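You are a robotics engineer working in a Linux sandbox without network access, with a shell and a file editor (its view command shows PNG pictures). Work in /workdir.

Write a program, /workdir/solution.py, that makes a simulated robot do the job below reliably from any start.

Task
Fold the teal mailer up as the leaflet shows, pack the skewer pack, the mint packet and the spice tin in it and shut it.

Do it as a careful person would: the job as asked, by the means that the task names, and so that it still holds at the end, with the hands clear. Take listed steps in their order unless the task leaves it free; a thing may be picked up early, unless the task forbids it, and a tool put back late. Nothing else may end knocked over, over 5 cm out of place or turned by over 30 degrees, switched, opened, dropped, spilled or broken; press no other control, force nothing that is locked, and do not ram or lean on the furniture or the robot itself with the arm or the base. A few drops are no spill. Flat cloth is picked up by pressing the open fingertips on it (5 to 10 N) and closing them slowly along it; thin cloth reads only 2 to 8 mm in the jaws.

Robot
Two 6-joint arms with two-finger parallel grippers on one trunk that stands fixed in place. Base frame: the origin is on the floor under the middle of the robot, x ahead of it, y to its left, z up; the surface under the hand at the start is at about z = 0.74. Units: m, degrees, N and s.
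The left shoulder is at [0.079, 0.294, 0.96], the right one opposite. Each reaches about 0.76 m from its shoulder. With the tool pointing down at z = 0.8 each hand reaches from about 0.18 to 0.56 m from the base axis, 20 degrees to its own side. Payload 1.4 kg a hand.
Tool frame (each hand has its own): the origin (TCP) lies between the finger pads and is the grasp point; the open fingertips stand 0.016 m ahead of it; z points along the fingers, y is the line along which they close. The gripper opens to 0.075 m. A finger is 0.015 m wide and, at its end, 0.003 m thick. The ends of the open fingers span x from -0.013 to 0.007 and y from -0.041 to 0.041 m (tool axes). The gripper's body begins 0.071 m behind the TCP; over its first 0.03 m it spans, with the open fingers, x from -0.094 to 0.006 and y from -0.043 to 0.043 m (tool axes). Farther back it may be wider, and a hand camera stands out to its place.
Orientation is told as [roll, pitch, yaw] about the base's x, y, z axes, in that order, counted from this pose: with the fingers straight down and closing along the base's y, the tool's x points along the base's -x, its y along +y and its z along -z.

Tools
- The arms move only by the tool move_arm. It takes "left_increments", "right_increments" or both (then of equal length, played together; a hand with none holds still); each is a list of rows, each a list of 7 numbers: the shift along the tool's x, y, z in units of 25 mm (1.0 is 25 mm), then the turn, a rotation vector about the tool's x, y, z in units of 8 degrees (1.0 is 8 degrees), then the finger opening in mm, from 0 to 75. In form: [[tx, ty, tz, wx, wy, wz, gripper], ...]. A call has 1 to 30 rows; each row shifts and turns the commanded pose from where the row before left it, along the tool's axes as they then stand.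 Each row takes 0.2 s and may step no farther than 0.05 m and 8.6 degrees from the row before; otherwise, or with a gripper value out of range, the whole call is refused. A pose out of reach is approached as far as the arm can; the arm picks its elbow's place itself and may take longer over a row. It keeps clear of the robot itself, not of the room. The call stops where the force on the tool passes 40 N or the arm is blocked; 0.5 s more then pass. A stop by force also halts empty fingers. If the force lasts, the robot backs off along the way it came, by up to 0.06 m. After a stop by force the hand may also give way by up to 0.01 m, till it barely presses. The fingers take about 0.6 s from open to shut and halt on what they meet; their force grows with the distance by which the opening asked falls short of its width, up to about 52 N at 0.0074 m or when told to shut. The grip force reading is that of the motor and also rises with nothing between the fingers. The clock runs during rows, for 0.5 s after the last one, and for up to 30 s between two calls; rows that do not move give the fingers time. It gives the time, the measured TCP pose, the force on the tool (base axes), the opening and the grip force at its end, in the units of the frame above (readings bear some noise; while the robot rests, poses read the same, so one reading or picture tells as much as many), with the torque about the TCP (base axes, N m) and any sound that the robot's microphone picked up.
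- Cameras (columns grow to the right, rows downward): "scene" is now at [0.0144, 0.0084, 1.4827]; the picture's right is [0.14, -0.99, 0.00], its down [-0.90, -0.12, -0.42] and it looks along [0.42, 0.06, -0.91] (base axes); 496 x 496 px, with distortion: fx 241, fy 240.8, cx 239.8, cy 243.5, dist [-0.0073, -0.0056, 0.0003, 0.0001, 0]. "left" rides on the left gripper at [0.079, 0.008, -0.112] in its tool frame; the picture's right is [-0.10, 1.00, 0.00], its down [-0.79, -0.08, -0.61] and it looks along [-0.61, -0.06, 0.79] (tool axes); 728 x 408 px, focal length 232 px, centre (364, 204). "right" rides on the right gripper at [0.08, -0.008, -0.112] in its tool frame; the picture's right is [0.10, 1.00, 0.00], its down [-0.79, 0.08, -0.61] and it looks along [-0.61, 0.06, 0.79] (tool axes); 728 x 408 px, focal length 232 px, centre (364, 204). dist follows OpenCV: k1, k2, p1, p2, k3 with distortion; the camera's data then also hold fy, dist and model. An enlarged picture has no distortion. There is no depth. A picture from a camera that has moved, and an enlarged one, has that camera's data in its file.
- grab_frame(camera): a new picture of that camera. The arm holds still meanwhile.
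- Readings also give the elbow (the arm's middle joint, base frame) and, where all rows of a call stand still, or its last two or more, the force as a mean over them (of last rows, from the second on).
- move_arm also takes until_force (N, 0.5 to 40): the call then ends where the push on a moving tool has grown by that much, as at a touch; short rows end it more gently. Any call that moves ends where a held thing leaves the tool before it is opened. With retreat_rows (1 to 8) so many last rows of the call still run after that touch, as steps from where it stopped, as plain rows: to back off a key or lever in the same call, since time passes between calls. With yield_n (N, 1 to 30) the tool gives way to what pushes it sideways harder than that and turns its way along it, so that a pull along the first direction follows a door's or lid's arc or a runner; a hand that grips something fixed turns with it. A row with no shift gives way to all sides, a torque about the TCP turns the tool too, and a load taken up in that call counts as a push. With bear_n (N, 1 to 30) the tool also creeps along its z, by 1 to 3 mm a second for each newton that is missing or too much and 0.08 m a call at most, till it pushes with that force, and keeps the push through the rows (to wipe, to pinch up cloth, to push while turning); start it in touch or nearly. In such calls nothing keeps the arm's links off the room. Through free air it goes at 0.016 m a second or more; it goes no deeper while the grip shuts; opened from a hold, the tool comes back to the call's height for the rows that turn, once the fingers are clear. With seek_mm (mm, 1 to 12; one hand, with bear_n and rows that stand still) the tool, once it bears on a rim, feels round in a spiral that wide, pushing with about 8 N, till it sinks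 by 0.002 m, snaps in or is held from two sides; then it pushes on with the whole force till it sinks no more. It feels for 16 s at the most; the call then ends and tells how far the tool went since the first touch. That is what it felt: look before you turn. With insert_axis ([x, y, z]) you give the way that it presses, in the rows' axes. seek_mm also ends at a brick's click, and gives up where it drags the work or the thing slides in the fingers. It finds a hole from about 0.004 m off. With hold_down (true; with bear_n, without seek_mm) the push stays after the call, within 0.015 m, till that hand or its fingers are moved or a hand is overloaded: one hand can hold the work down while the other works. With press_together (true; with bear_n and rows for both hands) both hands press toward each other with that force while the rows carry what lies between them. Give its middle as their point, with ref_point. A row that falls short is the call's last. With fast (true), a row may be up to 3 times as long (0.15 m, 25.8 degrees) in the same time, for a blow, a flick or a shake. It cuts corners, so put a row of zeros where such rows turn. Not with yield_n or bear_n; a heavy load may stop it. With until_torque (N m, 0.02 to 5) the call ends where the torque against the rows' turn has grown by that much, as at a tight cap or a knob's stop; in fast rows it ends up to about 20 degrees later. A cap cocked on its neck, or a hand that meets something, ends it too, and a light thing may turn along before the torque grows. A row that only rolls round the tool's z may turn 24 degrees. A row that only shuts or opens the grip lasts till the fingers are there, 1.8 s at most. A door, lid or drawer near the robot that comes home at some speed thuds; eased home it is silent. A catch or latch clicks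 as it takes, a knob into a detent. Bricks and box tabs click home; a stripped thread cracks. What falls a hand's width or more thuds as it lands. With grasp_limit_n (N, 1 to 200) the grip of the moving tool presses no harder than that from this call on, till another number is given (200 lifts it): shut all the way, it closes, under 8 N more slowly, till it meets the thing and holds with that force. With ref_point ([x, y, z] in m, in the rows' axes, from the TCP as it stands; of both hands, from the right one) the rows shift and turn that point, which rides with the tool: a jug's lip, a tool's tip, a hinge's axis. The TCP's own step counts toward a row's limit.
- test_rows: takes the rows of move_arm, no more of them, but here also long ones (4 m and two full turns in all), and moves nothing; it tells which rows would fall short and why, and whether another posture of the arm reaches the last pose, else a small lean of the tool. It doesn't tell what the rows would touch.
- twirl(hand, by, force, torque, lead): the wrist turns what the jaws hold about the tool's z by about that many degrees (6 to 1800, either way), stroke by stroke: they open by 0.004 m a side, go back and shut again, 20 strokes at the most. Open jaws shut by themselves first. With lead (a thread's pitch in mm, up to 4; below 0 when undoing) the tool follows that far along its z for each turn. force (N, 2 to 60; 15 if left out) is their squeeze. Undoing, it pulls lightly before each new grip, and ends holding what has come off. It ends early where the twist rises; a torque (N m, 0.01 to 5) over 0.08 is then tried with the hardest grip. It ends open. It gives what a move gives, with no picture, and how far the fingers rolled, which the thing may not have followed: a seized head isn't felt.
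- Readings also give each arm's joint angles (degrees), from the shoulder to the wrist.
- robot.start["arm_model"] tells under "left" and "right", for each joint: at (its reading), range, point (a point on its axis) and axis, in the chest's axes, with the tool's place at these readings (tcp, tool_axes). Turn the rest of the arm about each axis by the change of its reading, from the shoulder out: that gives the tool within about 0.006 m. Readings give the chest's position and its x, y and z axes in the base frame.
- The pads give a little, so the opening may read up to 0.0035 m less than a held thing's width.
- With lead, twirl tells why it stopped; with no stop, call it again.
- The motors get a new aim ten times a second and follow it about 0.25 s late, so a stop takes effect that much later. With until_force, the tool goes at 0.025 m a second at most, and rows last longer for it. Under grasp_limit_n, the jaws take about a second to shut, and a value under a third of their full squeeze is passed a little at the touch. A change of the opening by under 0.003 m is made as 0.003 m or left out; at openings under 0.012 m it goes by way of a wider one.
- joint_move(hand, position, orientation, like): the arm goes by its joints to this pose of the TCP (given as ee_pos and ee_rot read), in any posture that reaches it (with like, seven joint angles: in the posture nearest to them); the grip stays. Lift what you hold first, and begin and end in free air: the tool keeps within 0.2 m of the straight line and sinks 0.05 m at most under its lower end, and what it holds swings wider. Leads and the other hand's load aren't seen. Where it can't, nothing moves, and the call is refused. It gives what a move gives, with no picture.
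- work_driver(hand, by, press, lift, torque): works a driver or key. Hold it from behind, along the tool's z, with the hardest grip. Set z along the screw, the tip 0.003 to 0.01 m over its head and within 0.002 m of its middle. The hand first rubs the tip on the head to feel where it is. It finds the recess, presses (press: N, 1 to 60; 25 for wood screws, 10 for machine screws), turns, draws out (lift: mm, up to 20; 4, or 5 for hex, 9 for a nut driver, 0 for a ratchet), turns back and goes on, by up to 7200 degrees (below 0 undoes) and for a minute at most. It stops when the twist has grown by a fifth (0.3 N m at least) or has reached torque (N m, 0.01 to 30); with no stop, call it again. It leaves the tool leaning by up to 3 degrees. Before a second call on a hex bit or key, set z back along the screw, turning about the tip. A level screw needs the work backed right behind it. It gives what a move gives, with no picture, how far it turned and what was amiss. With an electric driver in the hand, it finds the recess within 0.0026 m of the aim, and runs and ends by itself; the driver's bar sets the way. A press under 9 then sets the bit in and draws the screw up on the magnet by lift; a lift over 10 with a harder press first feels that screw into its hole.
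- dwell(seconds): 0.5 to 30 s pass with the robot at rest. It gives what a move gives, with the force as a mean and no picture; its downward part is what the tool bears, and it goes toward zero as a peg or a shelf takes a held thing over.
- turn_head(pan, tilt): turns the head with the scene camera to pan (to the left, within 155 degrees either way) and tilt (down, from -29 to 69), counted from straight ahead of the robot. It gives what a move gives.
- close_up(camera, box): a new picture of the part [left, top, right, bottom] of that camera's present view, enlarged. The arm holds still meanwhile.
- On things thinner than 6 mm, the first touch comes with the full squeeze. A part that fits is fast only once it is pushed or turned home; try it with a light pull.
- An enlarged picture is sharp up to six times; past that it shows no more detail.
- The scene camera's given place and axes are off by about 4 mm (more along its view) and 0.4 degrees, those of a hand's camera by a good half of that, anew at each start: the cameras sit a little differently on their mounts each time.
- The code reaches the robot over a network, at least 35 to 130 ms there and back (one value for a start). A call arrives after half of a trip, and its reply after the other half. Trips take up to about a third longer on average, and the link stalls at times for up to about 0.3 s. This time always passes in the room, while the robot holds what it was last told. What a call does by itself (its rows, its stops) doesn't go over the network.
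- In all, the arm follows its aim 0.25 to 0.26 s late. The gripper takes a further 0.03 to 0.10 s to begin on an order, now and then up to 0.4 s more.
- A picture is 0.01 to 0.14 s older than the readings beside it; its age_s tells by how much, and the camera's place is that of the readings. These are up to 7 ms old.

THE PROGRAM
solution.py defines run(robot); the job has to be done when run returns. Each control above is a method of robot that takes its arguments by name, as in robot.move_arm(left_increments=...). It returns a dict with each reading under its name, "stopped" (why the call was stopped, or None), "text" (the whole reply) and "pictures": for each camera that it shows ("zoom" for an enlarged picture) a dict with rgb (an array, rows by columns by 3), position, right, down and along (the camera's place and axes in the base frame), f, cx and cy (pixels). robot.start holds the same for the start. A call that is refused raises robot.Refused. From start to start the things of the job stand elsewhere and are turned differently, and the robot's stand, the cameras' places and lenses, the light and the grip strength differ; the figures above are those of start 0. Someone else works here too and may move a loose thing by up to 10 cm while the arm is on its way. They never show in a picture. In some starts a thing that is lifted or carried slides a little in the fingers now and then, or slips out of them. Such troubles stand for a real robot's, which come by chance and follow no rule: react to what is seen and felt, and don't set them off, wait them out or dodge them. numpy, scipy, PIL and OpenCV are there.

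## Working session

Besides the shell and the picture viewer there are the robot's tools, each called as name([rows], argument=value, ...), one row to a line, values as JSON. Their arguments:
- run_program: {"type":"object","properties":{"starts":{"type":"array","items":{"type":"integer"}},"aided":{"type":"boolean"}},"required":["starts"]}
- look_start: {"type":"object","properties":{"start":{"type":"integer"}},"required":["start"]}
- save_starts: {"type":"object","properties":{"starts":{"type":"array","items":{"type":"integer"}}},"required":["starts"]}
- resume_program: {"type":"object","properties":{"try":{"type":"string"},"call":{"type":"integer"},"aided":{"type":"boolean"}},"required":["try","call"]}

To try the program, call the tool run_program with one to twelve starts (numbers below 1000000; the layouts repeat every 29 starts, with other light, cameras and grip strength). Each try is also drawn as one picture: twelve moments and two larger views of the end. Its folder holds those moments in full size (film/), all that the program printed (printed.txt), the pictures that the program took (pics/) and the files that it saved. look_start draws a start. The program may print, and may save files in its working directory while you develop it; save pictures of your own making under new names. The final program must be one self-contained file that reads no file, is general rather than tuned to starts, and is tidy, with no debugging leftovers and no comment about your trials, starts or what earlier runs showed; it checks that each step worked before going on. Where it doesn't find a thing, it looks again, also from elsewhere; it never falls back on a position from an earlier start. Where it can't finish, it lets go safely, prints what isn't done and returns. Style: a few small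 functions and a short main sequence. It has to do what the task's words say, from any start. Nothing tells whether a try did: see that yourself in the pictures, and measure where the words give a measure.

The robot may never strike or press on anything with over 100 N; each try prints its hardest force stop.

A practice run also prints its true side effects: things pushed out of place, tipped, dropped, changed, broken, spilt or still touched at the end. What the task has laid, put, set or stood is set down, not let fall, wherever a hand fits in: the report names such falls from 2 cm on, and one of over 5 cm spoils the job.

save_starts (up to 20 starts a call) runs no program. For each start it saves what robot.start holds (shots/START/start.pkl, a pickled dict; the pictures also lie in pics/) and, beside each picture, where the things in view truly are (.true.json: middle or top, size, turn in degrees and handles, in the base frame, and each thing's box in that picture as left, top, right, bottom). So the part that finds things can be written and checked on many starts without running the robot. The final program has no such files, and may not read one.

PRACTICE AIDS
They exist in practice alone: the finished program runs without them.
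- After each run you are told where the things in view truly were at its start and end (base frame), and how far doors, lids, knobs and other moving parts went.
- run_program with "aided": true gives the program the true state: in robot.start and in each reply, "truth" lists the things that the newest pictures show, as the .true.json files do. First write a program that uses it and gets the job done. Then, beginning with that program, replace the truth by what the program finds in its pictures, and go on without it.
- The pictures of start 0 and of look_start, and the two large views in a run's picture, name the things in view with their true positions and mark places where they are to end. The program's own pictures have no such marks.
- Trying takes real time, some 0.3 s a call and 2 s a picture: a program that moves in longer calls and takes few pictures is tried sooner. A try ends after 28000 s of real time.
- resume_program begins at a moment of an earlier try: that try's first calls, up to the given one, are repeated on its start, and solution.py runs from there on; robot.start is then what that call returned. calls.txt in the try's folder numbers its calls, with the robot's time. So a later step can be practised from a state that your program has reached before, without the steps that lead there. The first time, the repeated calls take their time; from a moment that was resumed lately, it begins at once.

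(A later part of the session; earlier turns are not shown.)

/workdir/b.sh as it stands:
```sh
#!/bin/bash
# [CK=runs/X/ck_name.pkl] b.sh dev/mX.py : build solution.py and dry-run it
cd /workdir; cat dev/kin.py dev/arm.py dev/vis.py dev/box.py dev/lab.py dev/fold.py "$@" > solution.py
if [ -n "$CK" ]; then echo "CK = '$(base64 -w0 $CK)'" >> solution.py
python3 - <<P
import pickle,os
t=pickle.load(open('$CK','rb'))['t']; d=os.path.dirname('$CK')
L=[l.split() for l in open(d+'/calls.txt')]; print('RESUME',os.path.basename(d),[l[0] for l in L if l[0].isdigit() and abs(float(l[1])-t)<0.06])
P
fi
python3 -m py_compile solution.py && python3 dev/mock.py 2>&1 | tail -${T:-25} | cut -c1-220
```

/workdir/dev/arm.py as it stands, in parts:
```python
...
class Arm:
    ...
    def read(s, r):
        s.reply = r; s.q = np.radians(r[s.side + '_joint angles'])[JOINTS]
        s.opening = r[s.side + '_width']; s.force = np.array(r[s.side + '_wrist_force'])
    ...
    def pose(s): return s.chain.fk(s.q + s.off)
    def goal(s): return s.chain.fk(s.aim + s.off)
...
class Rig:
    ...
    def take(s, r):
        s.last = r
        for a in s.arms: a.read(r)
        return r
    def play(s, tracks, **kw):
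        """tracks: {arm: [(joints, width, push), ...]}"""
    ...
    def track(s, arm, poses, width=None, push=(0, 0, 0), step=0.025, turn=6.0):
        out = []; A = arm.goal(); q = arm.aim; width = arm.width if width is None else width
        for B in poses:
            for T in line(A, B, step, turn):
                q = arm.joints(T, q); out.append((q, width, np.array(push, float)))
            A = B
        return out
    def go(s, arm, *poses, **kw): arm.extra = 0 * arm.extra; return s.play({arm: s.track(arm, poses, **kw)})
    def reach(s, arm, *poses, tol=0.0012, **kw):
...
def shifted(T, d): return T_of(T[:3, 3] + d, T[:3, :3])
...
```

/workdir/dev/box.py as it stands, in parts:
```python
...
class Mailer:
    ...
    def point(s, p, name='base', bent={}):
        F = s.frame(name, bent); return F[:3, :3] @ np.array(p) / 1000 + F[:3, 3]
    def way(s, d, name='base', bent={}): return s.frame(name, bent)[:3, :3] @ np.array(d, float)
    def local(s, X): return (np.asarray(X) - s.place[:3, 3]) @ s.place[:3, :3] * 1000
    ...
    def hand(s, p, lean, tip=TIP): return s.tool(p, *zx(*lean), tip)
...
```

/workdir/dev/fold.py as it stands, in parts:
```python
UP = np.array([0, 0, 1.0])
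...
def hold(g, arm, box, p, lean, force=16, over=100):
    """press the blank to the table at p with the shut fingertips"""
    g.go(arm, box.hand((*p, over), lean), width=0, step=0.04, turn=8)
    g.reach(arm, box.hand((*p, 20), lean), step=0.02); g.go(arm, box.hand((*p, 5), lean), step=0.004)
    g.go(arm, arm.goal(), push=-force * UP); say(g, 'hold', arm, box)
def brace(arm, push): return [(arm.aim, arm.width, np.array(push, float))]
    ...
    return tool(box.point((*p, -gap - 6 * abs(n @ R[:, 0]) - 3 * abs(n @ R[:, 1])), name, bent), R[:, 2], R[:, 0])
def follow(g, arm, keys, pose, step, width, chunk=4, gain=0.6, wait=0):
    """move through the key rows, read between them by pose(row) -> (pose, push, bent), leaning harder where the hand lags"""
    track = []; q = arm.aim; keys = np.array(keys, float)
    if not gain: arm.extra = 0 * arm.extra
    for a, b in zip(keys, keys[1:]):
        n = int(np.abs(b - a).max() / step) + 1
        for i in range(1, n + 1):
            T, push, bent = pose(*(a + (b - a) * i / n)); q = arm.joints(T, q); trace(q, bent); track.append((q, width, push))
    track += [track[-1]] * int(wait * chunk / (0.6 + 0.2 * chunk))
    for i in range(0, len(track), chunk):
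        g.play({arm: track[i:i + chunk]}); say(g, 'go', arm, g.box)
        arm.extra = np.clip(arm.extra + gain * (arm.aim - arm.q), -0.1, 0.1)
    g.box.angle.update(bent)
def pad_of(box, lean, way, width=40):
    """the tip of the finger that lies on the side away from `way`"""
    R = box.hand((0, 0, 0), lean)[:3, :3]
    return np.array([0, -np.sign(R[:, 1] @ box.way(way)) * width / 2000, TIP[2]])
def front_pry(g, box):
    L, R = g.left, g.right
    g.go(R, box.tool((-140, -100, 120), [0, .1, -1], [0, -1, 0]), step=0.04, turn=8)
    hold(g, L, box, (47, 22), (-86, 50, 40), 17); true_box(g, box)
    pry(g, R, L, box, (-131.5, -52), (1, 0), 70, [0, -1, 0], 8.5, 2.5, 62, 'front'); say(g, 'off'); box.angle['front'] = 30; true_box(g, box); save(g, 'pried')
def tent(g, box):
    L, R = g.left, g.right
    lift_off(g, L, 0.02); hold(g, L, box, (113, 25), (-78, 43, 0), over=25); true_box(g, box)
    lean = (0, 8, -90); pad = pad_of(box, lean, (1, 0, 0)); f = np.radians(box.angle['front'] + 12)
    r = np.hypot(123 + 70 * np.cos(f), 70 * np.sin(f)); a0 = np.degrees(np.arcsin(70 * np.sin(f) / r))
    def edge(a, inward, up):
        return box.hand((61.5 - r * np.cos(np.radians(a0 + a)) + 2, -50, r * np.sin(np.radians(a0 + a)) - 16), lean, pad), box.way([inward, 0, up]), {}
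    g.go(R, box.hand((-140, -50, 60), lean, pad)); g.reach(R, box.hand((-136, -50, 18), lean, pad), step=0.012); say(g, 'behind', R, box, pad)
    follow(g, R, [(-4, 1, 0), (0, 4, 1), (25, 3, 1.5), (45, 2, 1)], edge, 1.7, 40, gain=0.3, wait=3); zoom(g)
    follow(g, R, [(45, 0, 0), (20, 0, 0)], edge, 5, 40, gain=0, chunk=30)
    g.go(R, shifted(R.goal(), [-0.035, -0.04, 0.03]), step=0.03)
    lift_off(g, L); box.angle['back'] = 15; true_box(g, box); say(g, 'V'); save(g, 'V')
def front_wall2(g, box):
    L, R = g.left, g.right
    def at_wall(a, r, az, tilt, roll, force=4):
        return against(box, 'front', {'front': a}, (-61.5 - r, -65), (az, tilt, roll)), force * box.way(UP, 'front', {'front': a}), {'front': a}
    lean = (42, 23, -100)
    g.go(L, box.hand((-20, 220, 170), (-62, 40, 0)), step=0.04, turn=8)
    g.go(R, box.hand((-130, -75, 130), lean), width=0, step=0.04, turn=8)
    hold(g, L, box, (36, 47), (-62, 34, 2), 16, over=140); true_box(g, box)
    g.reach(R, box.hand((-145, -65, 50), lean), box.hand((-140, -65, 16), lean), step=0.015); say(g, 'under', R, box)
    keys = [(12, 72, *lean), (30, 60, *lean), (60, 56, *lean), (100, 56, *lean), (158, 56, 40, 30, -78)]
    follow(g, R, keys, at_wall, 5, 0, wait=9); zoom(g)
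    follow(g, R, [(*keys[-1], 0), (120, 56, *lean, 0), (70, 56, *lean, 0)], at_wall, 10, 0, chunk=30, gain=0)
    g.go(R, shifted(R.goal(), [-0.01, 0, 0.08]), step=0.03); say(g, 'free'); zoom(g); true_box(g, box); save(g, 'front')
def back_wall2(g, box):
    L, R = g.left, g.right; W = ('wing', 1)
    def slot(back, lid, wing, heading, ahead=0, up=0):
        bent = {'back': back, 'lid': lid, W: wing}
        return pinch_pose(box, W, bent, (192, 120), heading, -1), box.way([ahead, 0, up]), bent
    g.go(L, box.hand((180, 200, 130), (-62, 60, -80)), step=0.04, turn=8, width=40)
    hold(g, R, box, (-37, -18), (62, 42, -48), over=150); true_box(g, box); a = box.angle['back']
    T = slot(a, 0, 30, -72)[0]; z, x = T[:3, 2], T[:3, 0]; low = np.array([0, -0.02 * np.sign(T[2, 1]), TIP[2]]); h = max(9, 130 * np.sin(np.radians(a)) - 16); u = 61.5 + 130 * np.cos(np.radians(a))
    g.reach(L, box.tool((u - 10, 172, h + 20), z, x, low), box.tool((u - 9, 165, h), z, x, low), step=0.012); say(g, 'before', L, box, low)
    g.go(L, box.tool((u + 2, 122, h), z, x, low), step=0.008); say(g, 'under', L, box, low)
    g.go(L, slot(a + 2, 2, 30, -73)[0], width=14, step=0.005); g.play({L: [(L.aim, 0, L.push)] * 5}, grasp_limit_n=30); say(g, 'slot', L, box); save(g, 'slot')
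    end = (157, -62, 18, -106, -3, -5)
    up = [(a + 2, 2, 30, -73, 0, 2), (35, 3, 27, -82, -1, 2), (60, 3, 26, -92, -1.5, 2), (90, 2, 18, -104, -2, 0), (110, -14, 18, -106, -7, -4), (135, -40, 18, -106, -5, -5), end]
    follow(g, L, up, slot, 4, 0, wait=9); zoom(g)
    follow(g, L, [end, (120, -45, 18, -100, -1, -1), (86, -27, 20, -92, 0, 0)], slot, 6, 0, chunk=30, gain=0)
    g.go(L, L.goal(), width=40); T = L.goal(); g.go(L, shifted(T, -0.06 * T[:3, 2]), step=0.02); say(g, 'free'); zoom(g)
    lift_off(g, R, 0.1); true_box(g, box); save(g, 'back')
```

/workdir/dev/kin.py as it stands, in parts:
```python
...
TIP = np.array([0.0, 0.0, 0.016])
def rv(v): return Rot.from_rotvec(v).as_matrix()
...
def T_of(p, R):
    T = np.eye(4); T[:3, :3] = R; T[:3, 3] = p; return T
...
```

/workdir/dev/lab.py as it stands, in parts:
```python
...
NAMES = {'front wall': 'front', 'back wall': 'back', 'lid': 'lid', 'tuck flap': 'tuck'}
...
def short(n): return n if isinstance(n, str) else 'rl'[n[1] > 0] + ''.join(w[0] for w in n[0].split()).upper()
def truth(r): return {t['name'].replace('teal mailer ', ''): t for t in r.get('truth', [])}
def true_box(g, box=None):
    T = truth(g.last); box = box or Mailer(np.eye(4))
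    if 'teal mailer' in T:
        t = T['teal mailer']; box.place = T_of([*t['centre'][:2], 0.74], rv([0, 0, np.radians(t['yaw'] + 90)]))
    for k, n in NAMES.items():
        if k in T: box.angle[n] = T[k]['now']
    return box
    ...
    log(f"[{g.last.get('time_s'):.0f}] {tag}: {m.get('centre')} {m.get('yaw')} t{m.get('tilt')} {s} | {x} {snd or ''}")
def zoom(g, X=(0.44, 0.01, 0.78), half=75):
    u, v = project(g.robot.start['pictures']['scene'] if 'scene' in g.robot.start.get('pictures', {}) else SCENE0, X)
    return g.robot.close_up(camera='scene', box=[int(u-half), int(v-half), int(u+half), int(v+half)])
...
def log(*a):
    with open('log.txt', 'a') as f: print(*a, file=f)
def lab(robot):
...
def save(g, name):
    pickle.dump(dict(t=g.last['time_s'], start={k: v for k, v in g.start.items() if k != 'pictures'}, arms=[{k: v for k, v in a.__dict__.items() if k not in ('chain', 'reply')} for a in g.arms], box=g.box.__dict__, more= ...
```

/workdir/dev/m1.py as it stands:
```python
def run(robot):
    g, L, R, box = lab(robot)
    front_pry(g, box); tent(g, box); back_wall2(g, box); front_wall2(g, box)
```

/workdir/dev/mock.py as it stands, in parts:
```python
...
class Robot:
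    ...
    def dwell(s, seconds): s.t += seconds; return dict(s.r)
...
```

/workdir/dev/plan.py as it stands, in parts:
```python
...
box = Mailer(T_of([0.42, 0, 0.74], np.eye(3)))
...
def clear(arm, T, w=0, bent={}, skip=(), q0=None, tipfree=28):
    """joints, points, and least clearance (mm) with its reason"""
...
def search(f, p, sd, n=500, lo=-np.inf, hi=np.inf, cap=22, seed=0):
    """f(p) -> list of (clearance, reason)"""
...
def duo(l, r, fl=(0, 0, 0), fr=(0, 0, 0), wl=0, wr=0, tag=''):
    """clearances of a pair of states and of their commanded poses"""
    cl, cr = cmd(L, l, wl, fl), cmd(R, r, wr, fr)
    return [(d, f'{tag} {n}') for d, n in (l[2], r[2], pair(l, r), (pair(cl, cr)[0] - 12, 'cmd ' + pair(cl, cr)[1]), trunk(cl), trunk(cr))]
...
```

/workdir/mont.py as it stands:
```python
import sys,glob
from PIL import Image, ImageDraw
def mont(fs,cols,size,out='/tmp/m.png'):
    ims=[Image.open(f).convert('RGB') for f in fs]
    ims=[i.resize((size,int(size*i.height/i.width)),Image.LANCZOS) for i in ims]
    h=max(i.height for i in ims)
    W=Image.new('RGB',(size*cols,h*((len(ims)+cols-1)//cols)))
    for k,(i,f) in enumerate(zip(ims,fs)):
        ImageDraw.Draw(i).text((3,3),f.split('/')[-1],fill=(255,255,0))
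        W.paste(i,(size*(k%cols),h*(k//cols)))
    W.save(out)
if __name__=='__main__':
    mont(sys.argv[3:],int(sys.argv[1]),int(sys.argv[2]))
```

```bash
cd /workdir
cat > /tmp/p1.py <<'E'
exec(open('/workdir/dev/plan.py').read())
box.place[:2,3]=0.43,0.0
box0=box.place.copy()
def f(p):
    out=[(30-(p[1]-p[5])*0.3,'offset')]; box.place=box0
    TL=box.hand((p[0],p[1],5),p[2:5])
    for a,tilt,d,F in ((0,8,0,9),(15,22,4,6),(30,30,18,2),(50,30,22,1)):
        r=np.radians(a); box.place=box0; lean=(0,tilt,-90)
        TR=box.hand((61.5-193*np.cos(r),p[5],193*np.sin(r)+2),lean,pad_of(box,lean,(1,0,0),30)-[0,0,d/1000])
        hh=box.point((61.5,0,1.5)); Rr=rv([0,r,0]); box.place=T_of(hh-Rr@hh,Rr)@box0
        out+=duo(clear(L,TL,0,{'back':a}),clear(R,TR,30,{'back':a},skip=['front']),[-F/2,0,-18],[F*np.cos(r),0,-1],0,30,str(a))
    box.place=box0
    return out
for p in ([112,10,-75,42,0,-30],[112,-30,-70,45,0,-60]): search(f,p,[5,15,10,8,20,15],250,lo=[80,-80,-180,0,-180,-85],hi=[119,60,0,57,180,-22],cap=20)
E
time python3 /tmp/p1.py
```

```text
[113.0, 6.0, -85.0, 44.0, -15.0, -43.0] [(15, 'offset'), (15, '50 cmd arms l2-l3'), (16, '50 lO cam'), (17, '0 table cam'), (17, '15 table cam')]
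[115.0, -14.0, -86.0, 43.0, -13.0, -59.0] [(17, 'offset'), (17, '50 cmd arms l2-l3'), (18, '0 table cam'), (18, '15 table cam'), (18, '30 table cam')]
real	0m42.657s
user	0m42.681s
sys	0m0.059s
```

```bash
cd /workdir; python3 - <<'E'
s=open('dev/fold.py').read()
i=s.index("def front_pry"); j=s.index("def front_wall2")
s=s[:i]+'''def tent(g, box):
    L, R = g.left, g.right; V = -55; lean = (0, 8, -90); pad = pad_of(box, lean, (1, 0, 0), 30)
    g.go(R, box.hand((-140, -100, 120), lean), step=0.04, turn=8, width=30)
    hold(g, L, box, (115, -14), (-86, 43, -13), 19); true_box(g, box)
    g.reach(R, box.hand((-143, V, 40), lean, pad), box.hand((-140, V, 14), lean, pad)); g.go(R, box.hand((-140, V, 2), lean, pad), step=0.004); g.go(R, R.goal(), push=-3 * UP); say(g, 'down', R, box, pad)
    h = box.local(at(R, pad))[2]; down = L.push
    def edge(a, tilt, deep, inward, up):
        r = np.radians(a); k = np.radians(max(0, a - 15))
        return box.hand((61.5 - 193 * np.cos(r), V, h + 193 * np.sin(r)), (0, tilt, -90), pad - [0, 0, deep / 1000]), box.way([inward * np.cos(k), inward / 8, up - inward * np.sin(k)]), {}
    g.go(R, edge(0, 8, 0, 0, 0)[0], push=box.way([2, 0, -2]), step=0.003)
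    g.play({R: brace(R, edge(0, 8, 0, 9, -2)[1]), L: brace(L, down - box.way([4, 0, 0]))}); say(g, 'in', R, box, pad)
    follow(g, R, [(0, 8, 0, 9, -1), (1.5, 8, 0, 9, 1.5), (4, 10, 0, 9, 1.5), (15, 22, 2, 8, 1.5), (30, 30, 16, 4, 1.5), (48, 30, 22, 1, 1.5)], edge, [0.8, 2, 2, 9, 1.2], 30, chunk=15, gain=0, tip=pad)
    def grip(base, wall, up=0):
        """the front wall in the jaws, the base raised about the back crease"""
        a, b = np.radians([base, base + wall])
        return box.hand((61.5 - 123 * np.cos(a) - 48 * np.cos(b), V, 1.5 + 123 * np.sin(a) + 48 * np.sin(b)), (0, 90 - base - wall, -90)), up * UP, {}
    g.play({L: brace(L, down)})
    g.play({R: g.track(R, [grip(45, 9)[0]], width=8, step=0.004) }); g.play({R: [(R.aim, 0, R.push)] * 5}, grasp_limit_n=30); say(g, 'pinch', R, box)
    check(R.opening > 0.001, 'no pinch'); g.take(g.robot.dwell(seconds=4)); zoom(g); save(g, 'tent')
    g.play({L: brace(L, [0, 0, 0])}); g.go(L, shifted(L.goal(), [0.01, 0.03, 0.06]), shifted(L.goal(), [0.02, 0.15, 0.12]), step=0.04); say(g, 'holder off', R, box)
    follow(g, R, [(45, 9, 0), (15, 45, -1), (0, 66, -2)], grip, 4, 0, chunk=6, gain=0.4)
    g.go(R, grip(0, 55)[0]); g.go(R, R.goal(), width=50); g.go(R, shifted(R.goal(), [-0.025, -0.02, 0.06])); box.angle.update(back=15, front=30); true_box(g, box); say(g, 'V'); zoom(g); save(g, 'V')
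'''+s[j:]
s=s.replace("chunk=4, gain=0.6, wait=0)","chunk=4, gain=0.6, wait=0, tip=TIP)").replace("n = int(np.abs(b - a).max() / step) + 1","n = int((np.abs(b - a) / step).max()) + 1").replace("say(g, 'go', arm, g.box)","say(g, 'go', arm, g.box, tip)")
s=s.replace("say(g, 'slot', L, box); save(g, 'slot')","say(g, 'slot', L, box); save(g, 'slot'); check(L.opening > 0.001, 'no wing')")
open('dev/fold.py','w').write(s)
open('dev/m1.py','w').write('''def run(robot):
    g, L, R, box = lab(robot)
    tent(g, box); back_wall2(g, box); front_wall2(g, box)
''')
s=open('dev/lab.py').read()
s+='''def check(ok, what):
    if not ok and not MOCK: log('FAILED', what); raise SystemError(what)
MOCK = __import__('os').getcwd() == '/tmp'
'''
i=s.index("def say"); j=s.index("def zoom")
s=s[:i]+'''SEEN = {}
def say(g, tag, arm=None, box=None, tip=TIP):
    T = truth(g.last); m = T.get('teal mailer'); now = {short(n): round(T[k]['now']) for k, n in NAMES.items() if k in T}
    if m: now.update(x=round(m['centre'][0] * 1000), y=round(m['centre'][1] * 1000), yaw=round(m['yaw'] + 90), tilt=m['tilt'])
    s = ' '.join(f'{k}={v}' for k, v in now.items() if abs(SEEN.get(k, 0) - v) > (k in 'xy' or abs(v) < 4))
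    SEEN.update({k: v for k, v in now.items() if abs(SEEN.get(k, 0) - v) > (k in 'xy' or abs(v) < 4)})
    x = ''; ints = lambda v: ','.join(str(round(a)) for a in v)
    if arm is not None:
        at = lambda P: box.local(P[:3, 3] + P[:3, :3] @ tip)
        x = f"p{ints(at(arm.pose()))} e{ints(at(arm.pose()) - at(arm.goal()))} F{ints(arm.force)}" + (f' w{arm.opening*1000:.1f}' if abs(arm.opening * 1000 - arm.width) > 0.4 else '')
    snd = [v for k, v in g.last.items() if 'sound' in k or 'heard' in k]
    log(f"{g.last.get('time_s'):.0f} {tag} {s} | {x} {snd or ''}")
'''+s[j:]
open('dev/lab.py','w').write(s)
E
cat > v.sh <<'E'
#!/bin/bash
cd /workdir; d=$(ls -d runs/* | tail -1); echo $d; cat $d/log.txt; python3 mont.py ${1:-3} ${2:-600} $(ls $d/pics/*.png | grep -v '/000_')
E
./b.sh dev/m1.py | grep -v 'hit front 2 right body\|lid 3 left'
```

```text
front_wall2:362<run:386 TRUNK CMD 8 right 
front_wall2:364<run:386 hit front 3 left body [119]
mock ok 136 s
```

run_program(starts=[0], aided=true)

```text
start 0: the program crashed; ended at 35 s after 25 calls; force stops 0; side effects: kit box back is still touched; picture: runs/037_start0/film.png
truly, at the start (base frame, m): teal mailer middle [0.424, 0.016, 0.741], turned -90.0 degrees; skewer pack middle [0.3, -0.295, 0.748], turned -112.0 degrees; teal mailer inside top [0.428, 0.016, 0.743], turned -90.0 degrees; mint packet middle [0.284, 0.262, 0.748], turned -157.0 degrees; spice tin middle [0.228, 0.411, 0.748], turned -64.0 degrees; teal mailer left front ear middle [0.329, 0.144, 0.741], turned to -0.0 degrees (shut 90.0, open 0.0); teal mailer front wall middle [0.327, 0.017, 0.741], turned to 0.0 degrees (shut 90.0, open 0.0); teal mailer right front ear middle [0.327, -0.111, 0.741], turned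 to -0.0 degrees (shut 90.0, open 0.0); teal mailer left wall top middle [0.425, 0.194, 0.741], turned to 0.0 degrees (shut 90.0, open 0.0); teal mailer left inner wall middle [0.425, 0.232, 0.741], turned to 0.0 degrees (shut 90.0, open 0.0); teal mailer left outer wall middle [0.425, 0.155, 0.741], turned to 0.0 degrees (shut 90.0, open 0.0); teal mailer right outer wall middle [0.423, -0.123, 0.741], turned to 0.0 degrees (shut 90.0, open 0.0); teal mailer right wall top middle [0.423, -0.162, 0.741], turned to 0.0 degrees (shut 90.0, open 0.0); teal mailer left back ear middle [0.52, 0.143, 0.741], turned to 0.0 degrees (shut 90.0, open 0.0); teal mailer right inner wall middle [0.422, -0.2, 0.741], turned to 0.0 degrees (shut 90.0, open 0.0); teal mailer right back ear middle [0.519, -0.112, 0.741], turned to 0.0 degrees (shut 90.0, open 0.0)
truly, at the end (base frame, m): teal mailer middle [0.436, 0.01, 0.742], turned -88.0 degrees; skewer pack middle [0.3, -0.295, 0.748], turned -112.0 degrees; teal mailer inside top [0.44, 0.01, 0.743], turned -88.0 degrees; mint packet middle [0.284, 0.262, 0.748], turned -157.0 degrees; spice tin middle [0.228, 0.411, 0.748], turned -64.0 degrees; teal mailer back wall middle [0.533, 0.013, 0.741], turned to 0.0 degrees (shut 90.0, open 0.0); teal mailer lid middle [0.628, 0.016, 0.741], turned to 0.1 degrees (shut 90.0, open 0.0); teal mailer left back ear middle [0.528, 0.141, 0.742], turned to 0.3 degrees (shut 90.0, open 0.0); teal mailer right back ear middle [0.535, -0.114, 0.742], turned to 0.3 degrees (shut 90.0, open 0.0); teal mailer left lid wing middle [0.625, 0.135, 0.742], turned to 0.2 degrees (shut 90.0, open 0.0); teal mailer right lid wing middle [0.632, -0.103, 0.742], turned to 0.2 degrees (shut 90.0, open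 0.0); teal mailer tuck flap middle [0.72, 0.019, 0.742], turned to -0.0 degrees (shut 90.0, open 0.0); teal mailer left outer wall middle [0.432, 0.149, 0.742], turned to 0.0 degrees (shut 90.0, open 0.0); teal mailer front wall middle [0.339, 0.007, 0.742], turned to -0.2 degrees (shut 90.0, open 0.0); teal mailer right outer wall middle [0.44, -0.129, 0.742], turned to 0.1 degrees (shut 90.0, open 0.0); teal mailer right front ear middle [0.344, -0.12, 0.742], turned to -0.0 degrees (shut 90.0, open 0.0)
truly, parts that move: teal mailer left front ear turns from 90 (shut) to 0 (open) degrees: -0 at the start, -0 to -0 on the way, -0 at the end; teal mailer front wall turns from 90 (shut) to 0 (open) degrees: 0 at the start, -0.2 to 0 on the way, -0.2 at the end; teal mailer right front ear turns from 90 (shut) to 0 (open) degrees: -0 at the start, -0 to -0 on the way, -0 at the end; teal mailer left wall top turns from 90 (shut) to 0 (open) degrees: 0 at the start, 0 to 0 on the way, 0 at the end; teal mailer left inner wall turns from 90 (shut) to 0 (open) degrees: 0 at the start, 0 to 0 on the way, 0 at the end; teal mailer left outer wall turns from 90 (shut) to 0 (open) degrees: 0 at the start, 0 to 0.1 on the way, 0 at the end; teal mailer right outer wall turns from 90 (shut) to 0 (open) degrees: 0 at the start, 0 to 0.1 on the way, 0.1 at the end; teal mailer right wall top turns from 90 (shut) to 0 (open) degrees: 0 at the start, 0 to 0 on the way, -0 at the end
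Traceback (most recent call last):
  File "solution.py", line 386, in run
    tent(g, box); back_wall2(g, box); front_wall2(g, box)
    ~~~~^^^^^^^^
  File "solution.py", line 350, in tent
    check(R.opening > 0.001, 'no pinch'); g.take(g.robot.dwell(seconds=4)); zoom(g); save(g, 'tent')
    ~~~~~^^^^^^^^^^^^^^^^^^^^^^^^^^^^^^^
  File "solution.py", line 277, in check
    if not ok and not MOCK: log('FAILED', what); raise SystemError(what)
                                                 ^^^^^^^^^^^^^^^^^^^^^^^
SystemError: no pinch
```

```bash
cd /workdir; ./v.sh 3 500
```

```text
runs/037_start0
14 hold x=424 y=16 | p116,-11,9 e1,3,4 F-9,5,25 
19 down  | p-139,-55,3 e1,0,1 F0,1,7 
21 in  | p-131,-54,3 e0,1,0 F-15,-9,4 w31.0 
STOP  ['row 1 (row 1: the arm would meet the other arm; short by 0.006 m and 1.0 degrees)']
22 go  | p-131,-54,4 e0,0,0 F-12,-4,-3 w31.0 
STOP  ['row 1 (row 1: the arm would meet the other arm; short by 0.027 m and 7.0 degrees)']
23 go  | p-131,-54,4 e0,0,0 F-11,-2,-2 w31.2 
STOP  ['row 1 (row 1: the arm would meet the other arm; short by 0.025 m and 7.0 degrees)']
24 go  | p-131,-54,4 e0,0,0 F-11,-2,-2 w31.2 
STOP  ['row 1 (row 1: the arm would meet the other arm; short by 0.031 m and 7.0 degrees)']
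24 go  | p-131,-54,4 e0,0,0 F-12,-3,-2 w31.2 
STOP  ['row 1 (row 1: the arm would meet the other arm; short by 0.041 m and 6.0 degrees)']
25 go  | p-131,-54,4 e0,0,0 F-12,-4,-3 w31.2 
36 pinch x=436 y=10 yaw=2 | p-22,-43,158 e32,12,31 F5,7,-1 
FAILED no pinch
Traceback (most recent call last):
  File "/workdir/mont.py", line 13, in <module>
    mont(sys.argv[3:],int(sys.argv[1]),int(sys.argv[2]))
    ~~~~^^^^^^^^^^^^^^^^^^^^^^^^^^^^^^^^^^^^^^^^^^^^^^^^
  File "/workdir/mont.py", line 6, in mont
    h=max(i.height for i in ims)
ValueError: max() iterable argument is empty
```

```bash
cd /workdir; ls dev runs | head -100; wc -l dev/*.py
```

```text
dev:
an1.py
an10.py
an11.py
an2.py
an3.py
an4.py
an5.py
an6.py
an7.py
an8.py
an9.py
arm.py
box.py
e1.py
e10.py
e11.py
e12.py
e13.py
e2.py
e3.py
e4.py
e5.py
e6.py
e7.py
e8.py
e9.py
fold.py
geo.py
kin.py
lab.py
m1.py
mock.py
plan.py
top.py
vis.py

runs:
003_start0
004_start0
005_start0
005_start5
006_start3
006_start4
006_start6
007_start0
008_start0
009_start0
010_start0
011_start0
012_start0
013_start0
014_start0
015_start0
016_start0
017_start0
018_start0
019_start0
020_start0
021_start0
022_start0
023_start0
024_start0
025_start0
026_start0
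027_start0
028_start0
029_start0
030_start0
031_start0
032_start0
033_start0
034_start0
035_start0
036_start0
037_start0
   19 dev/an1.py
   11 dev/an10.py
    9 dev/an11.py
   15 dev/an2.py
   15 dev/an3.py
   41 dev/an4.py
   27 dev/an5.py
   14 dev/an6.py
   12 dev/an7.py
    7 dev/an8.py
   15 dev/an9.py
  103 dev/arm.py
   39 dev/box.py
   26 dev/e1.py
   36 dev/e10.py
   37 dev/e11.py
   18 dev/e12.py
   13 dev/e13.py
   14 dev/e2.py
   22 dev/e3.py
   31 dev/e4.py
   29 dev/e5.py
   19 dev/e6.py
   14 dev/e7.py
   26 dev/e8.py
   20 dev/e9.py
  105 dev/fold.py
   30 dev/geo.py
   56 dev/kin.py
   55 dev/lab.py
    3 dev/m1.py
   86 dev/mock.py
   63 dev/plan.py
   28 dev/top.py
   25 dev/vis.py
 1083 total
```

```bash
cd /workdir; cat dev/kin.py dev/arm.py
```

```text
import numpy as np, pickle, time
from scipy.spatial.transform import Rotation as Rot
DOWN = np.diag([-1.0, 1.0, -1.0])
JOINTS = [0, 1, 3, 4, 5, 6]
TIP = np.array([0.0, 0.0, 0.016])
def rv(v): return Rot.from_rotvec(v).as_matrix()
def logR(R): return Rot.from_matrix(R).as_rotvec()
def T_of(p, R):
    T = np.eye(4); T[:3, :3] = R; T[:3, 3] = p; return T
def rpy(a): return Rot.from_euler('xyz', a, degrees=True).as_matrix() @ DOWN
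def to_rpy(R): return Rot.from_matrix(R @ DOWN).as_euler('xyz', degrees=True)
def read_pose(r, h): return T_of(r[h+'_ee_pos'], rpy(r[h+'_ee_rot']))
def skew(a): return np.array([[0,-a[2],a[1]],[a[2],0,-a[0]],[-a[1],a[0],0]])
class Chain:
    def __init__(s, start, h):
        m = start['arm_model'][h]; c = np.array(start['chest position'])
        s.at = np.radians(m['at'])[JOINTS]
        s.range = np.radians(m['range'])[JOINTS]
        s.point = np.array(m['point'])[JOINTS] + c
        s.axis = np.array(m['axis'])[JOINTS]; s.axis /= np.linalg.norm(s.axis, axis=1)[:, None]
        s.K = [skew(a) for a in s.axis]
        s.tool = T_of(np.array(m['tcp']) + c, Rot.from_matrix(np.array(m['tool_axes']).T).as_matrix())
    def fk(s, q, jac=False, pts=False):
        R = np.eye(3); t = np.zeros(3); A = []; P = []
        for i in range(6):
            A.append(R @ s.axis[i]); P.append(R @ s.point[i] + t)
            d = q[i] - s.at[i]; K = s.K[i]
            Ri = np.eye(3) + np.sin(d) * K + (1 - np.cos(d)) * K @ K
            t = t + R @ (s.point[i] - Ri @ s.point[i]); R = R @ Ri
        T = T_of(t, R) @ s.tool
        if pts: return T, np.array(P)
        if not jac: return T
        A = np.array(A)
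        return T, np.vstack([np.cross(A, T[:3, 3] - np.array(P)).T, A.T])
    def ik(s, T, q, low=None, high=None):
        """joints that put the fingertips where T has them, and turn the hand as near to T as they can"""
        low = s.range[:, 0] if low is None else low; high = s.range[:, 1] if high is None else high
        q = np.clip(q, low, high); weight = np.array([1, 1, 1, .01, .01, .01])
        for _ in range(60):
            F, J = s.fk(q, True); lever = F[:3, :3] @ TIP
            J[:3] -= skew(lever) @ J[3:]; J *= weight[:, None]
            e = np.r_[T[:3, 3] + T[:3, :3] @ TIP - F[:3, 3] - lever, logR(T[:3, :3] @ F[:3, :3].T)] * weight
            for _ in range(2):
                dq = np.linalg.solve(J.T @ J + 1e-7 * np.eye(6), J.T @ e)
                J[:, ((q <= low) & (dq < 0)) | ((q >= high) & (dq > 0))] = 0
            if np.abs(dq).max() < 1e-4: break
            q = np.clip(q + dq * min(1, 0.2 / np.abs(dq).max()), low, high)
        return q, np.linalg.norm(e[:3]), np.degrees(np.linalg.norm(e[3:]) * 100)
def lerp(A, B, t):
    return T_of(A[:3, 3] + t * (B[:3, 3] - A[:3, 3]), A[:3, :3] @ rv(t * logR(A[:3, :3].T @ B[:3, :3])))
def dist(A, B): return np.linalg.norm(A[:3, 3] - B[:3, 3]), np.degrees(np.linalg.norm(logR(A[:3, :3].T @ B[:3, :3])))
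def row(A, B, w):
    return [*map(float, A[:3, :3].T @ (B[:3, 3] - A[:3, 3]) / 0.025), *map(float, np.degrees(logR(A[:3, :3].T @ B[:3, :3])) / 8), float(w)]
def line(A, B, step=0.03, turn=7.0):
    d, a = dist(A, B); n = max(1, int(np.ceil(max(d / step, a / turn))))
    return [lerp(A, B, (i + 1) / n) for i in range(n)]
BAND = np.radians([[0.32, 1.0, 0.65, 1.2, 0.9, 0.9], [-0.52, -1.2, -1.15, -1.0, -1.1, -1.2]])
STIFF = np.array([80., 80, 80, 10, 10, 10])
MARGIN = np.radians([[3, 3, 3, 3, 3, 3], [-3, -3, -3, -3, -3, -3]])
class Unreachable(Exception): pass
class Arm:
    def __init__(s, start, side):
        s.side = side; s.sign = 1 if side == 'left' else -1
        s.chain = Chain(start, side); s.off = np.zeros(6); s.lean = np.zeros(6); s.band = BAND.copy()
        s.width = 1000 * start[side + '_width']; s.push = np.zeros(3)
        s.read(start); s.resync()
    def read(s, r):
        s.reply = r; s.q = np.radians(r[s.side + '_joint angles'])[JOINTS]
        s.opening = r[s.side + '_width']; s.force = np.array(r[s.side + '_wrist_force'])
    def resync(s):
        s.cmd = read_pose(s.reply, s.side); s.aim = s.q.copy(); s.sent = s.q.copy(); s.lean[:] = 0; s.push = np.zeros(3); s.extra = np.zeros(6)
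    def pose(s): return s.chain.fk(s.q + s.off)
    def goal(s): return s.chain.fk(s.aim + s.off)
    def joints(s, T, q=None):
        low, high = s.chain.range.T + s.off + MARGIN
        q, miss, turn = s.chain.ik(T, (s.aim if q is None else q) + s.off, low, high)
        q = q - s.off; s.turned = turn
        if miss > 1e-3 or turn > 25:
            raise Unreachable(f'{s.side} {T[:3,3].round(3).tolist()} {to_rpy(T[:3,:3]).round()} q {np.degrees(q).round()} e {miss:.4f} {turn:.0f}')
        return q
    def command(s, q, push):
        s.lean = np.clip(s.lean + (q - s.aim) / np.radians(0.05), -1, 1); s.aim = q; s.push = push
        J = s.chain.fk(q, True)[1]
        s.sent = q + np.where(s.lean > 0, s.band[0], -s.band[1]) * s.lean + J[:3].T @ push / STIFF + s.extra
        s.sent = np.clip(s.sent, *(s.chain.range.T + MARGIN / 4))
        return s.chain.fk(s.sent)
    def learn(s, before):
        moved = s.q - before
        for j in range(6):
            k = int(s.lean[j] < 0); lag = s.sent[j] - s.q[j]
            if abs(s.lean[j]) == 1 and (moved[j] * s.lean[j] > 0.002 or (s.aim[j] - s.q[j]) * s.lean[j] > 0.002):
                s.band[k, j] = np.clip(lag, BAND[k, j] - 0.025, BAND[k, j] + 0.025)
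class Rig:
    def __init__(s, robot, start):
        s.robot = robot; s.start = s.last = start; s.left = Arm(start, 'left'); s.right = Arm(start, 'right'); s.arms = [s.left, s.right]
    def take(s, r):
        s.last = r
        for a in s.arms: a.read(r)
        return r
    def play(s, tracks, **kw):
        """tracks: {arm: [(joints, width, push), ...]}"""
        n = max(map(len, tracks.values())); rows = {a: [] for a in tracks}
        for i in range(n):
            nxt = {}
            for a, t in tracks.items():
                q, a.width, push = t[min(i, len(t) - 1)]
                nxt[a] = a.command(q, push)
            k = max(len(line(a.cmd, T, 0.048, 8.4)) for a, T in nxt.items())
            for a, T in nxt.items():
                Ts = [lerp(a.cmd, T, j / k) for j in range(k + 1)]
                rows[a] += [row(A, B, a.width) for A, B in zip(Ts, Ts[1:])]; a.cmd = T
        for i in range(0, len(next(iter(rows.values()))), 30):
            r = s.take(s.robot.move_arm(**{a.side + '_increments': x[i:i + 30] for a, x in rows.items()}, **kw))
            short = [k for k in r if 'reach' in k]
            if r['stopped'] or short:
                log('STOP', (r['stopped'] or '')[:70], [r[k] for k in short])
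                for a in (s.arms if r["stopped"] else tracks): a.resync()
                return False
        return True
    def track(s, arm, poses, width=None, push=(0, 0, 0), step=0.025, turn=6.0):
        out = []; A = arm.goal(); q = arm.aim; width = arm.width if width is None else width
        for B in poses:
            for T in line(A, B, step, turn):
                q = arm.joints(T, q); out.append((q, width, np.array(push, float)))
            A = B
        return out
    def go(s, arm, *poses, **kw): arm.extra = 0 * arm.extra; return s.play({arm: s.track(arm, poses, **kw)})
    def reach(s, arm, *poses, tol=0.0012, **kw):
        before = arm.q; ok = s.go(arm, *poses, **kw)
        for i in range(4):
            if not ok: break
            arm.learn(before); before = arm.q
            d, a = dist(arm.pose(), arm.goal())
            if d < tol and a < 0.8: break
            e = arm.aim - arm.q
            arm.lean = np.where(np.abs(e) > 0.0015, np.sign(e), arm.lean)
            ok = s.play({arm: [(arm.aim, arm.width, arm.push)]})
        return ok
    def settle(s, arm, rounds=3):
        """lean harder till the hand is at its aim"""
        for _ in range(rounds):
            if dist(arm.pose(), arm.goal())[0] < 0.0012: break
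            arm.extra = arm.extra + 0.9 * (arm.aim - arm.q)
            if not s.play({arm: [(arm.aim, arm.width, arm.push)]}): break
    def touch(s, arm, tip=TIP, step=0.004):
        """lower the hand till it stops following"""
        height = lambda T: (T[:3, :3] @ tip + T[:3, 3])[2]
        trail = [height(arm.pose())]
        for _ in range(8):
            s.go(arm, shifted(arm.goal(), [0, 0, -step]), step=0.002); trail.append(height(arm.pose()))
            if trail[-2] - trail[-1] < 0.3 * step and trail[-1] - height(arm.goal()) > 0.0045:
                arm.aim = arm.q.copy(); return True
        return False
def shifted(T, d): return T_of(T[:3, 3] + d, T[:3, :3])
def tool(p, z, x, tip=TIP):
    """pose with the tool point `tip` at p, fingers along z, camera side toward x"""
    z = np.array(z, float) / np.linalg.norm(z); x = np.array(x, float); x = x - z * (x @ z); x /= np.linalg.norm(x)
    R = np.array([x, np.cross(z, x), z]).T
    return T_of(np.array(p) - R @ tip, R)
```

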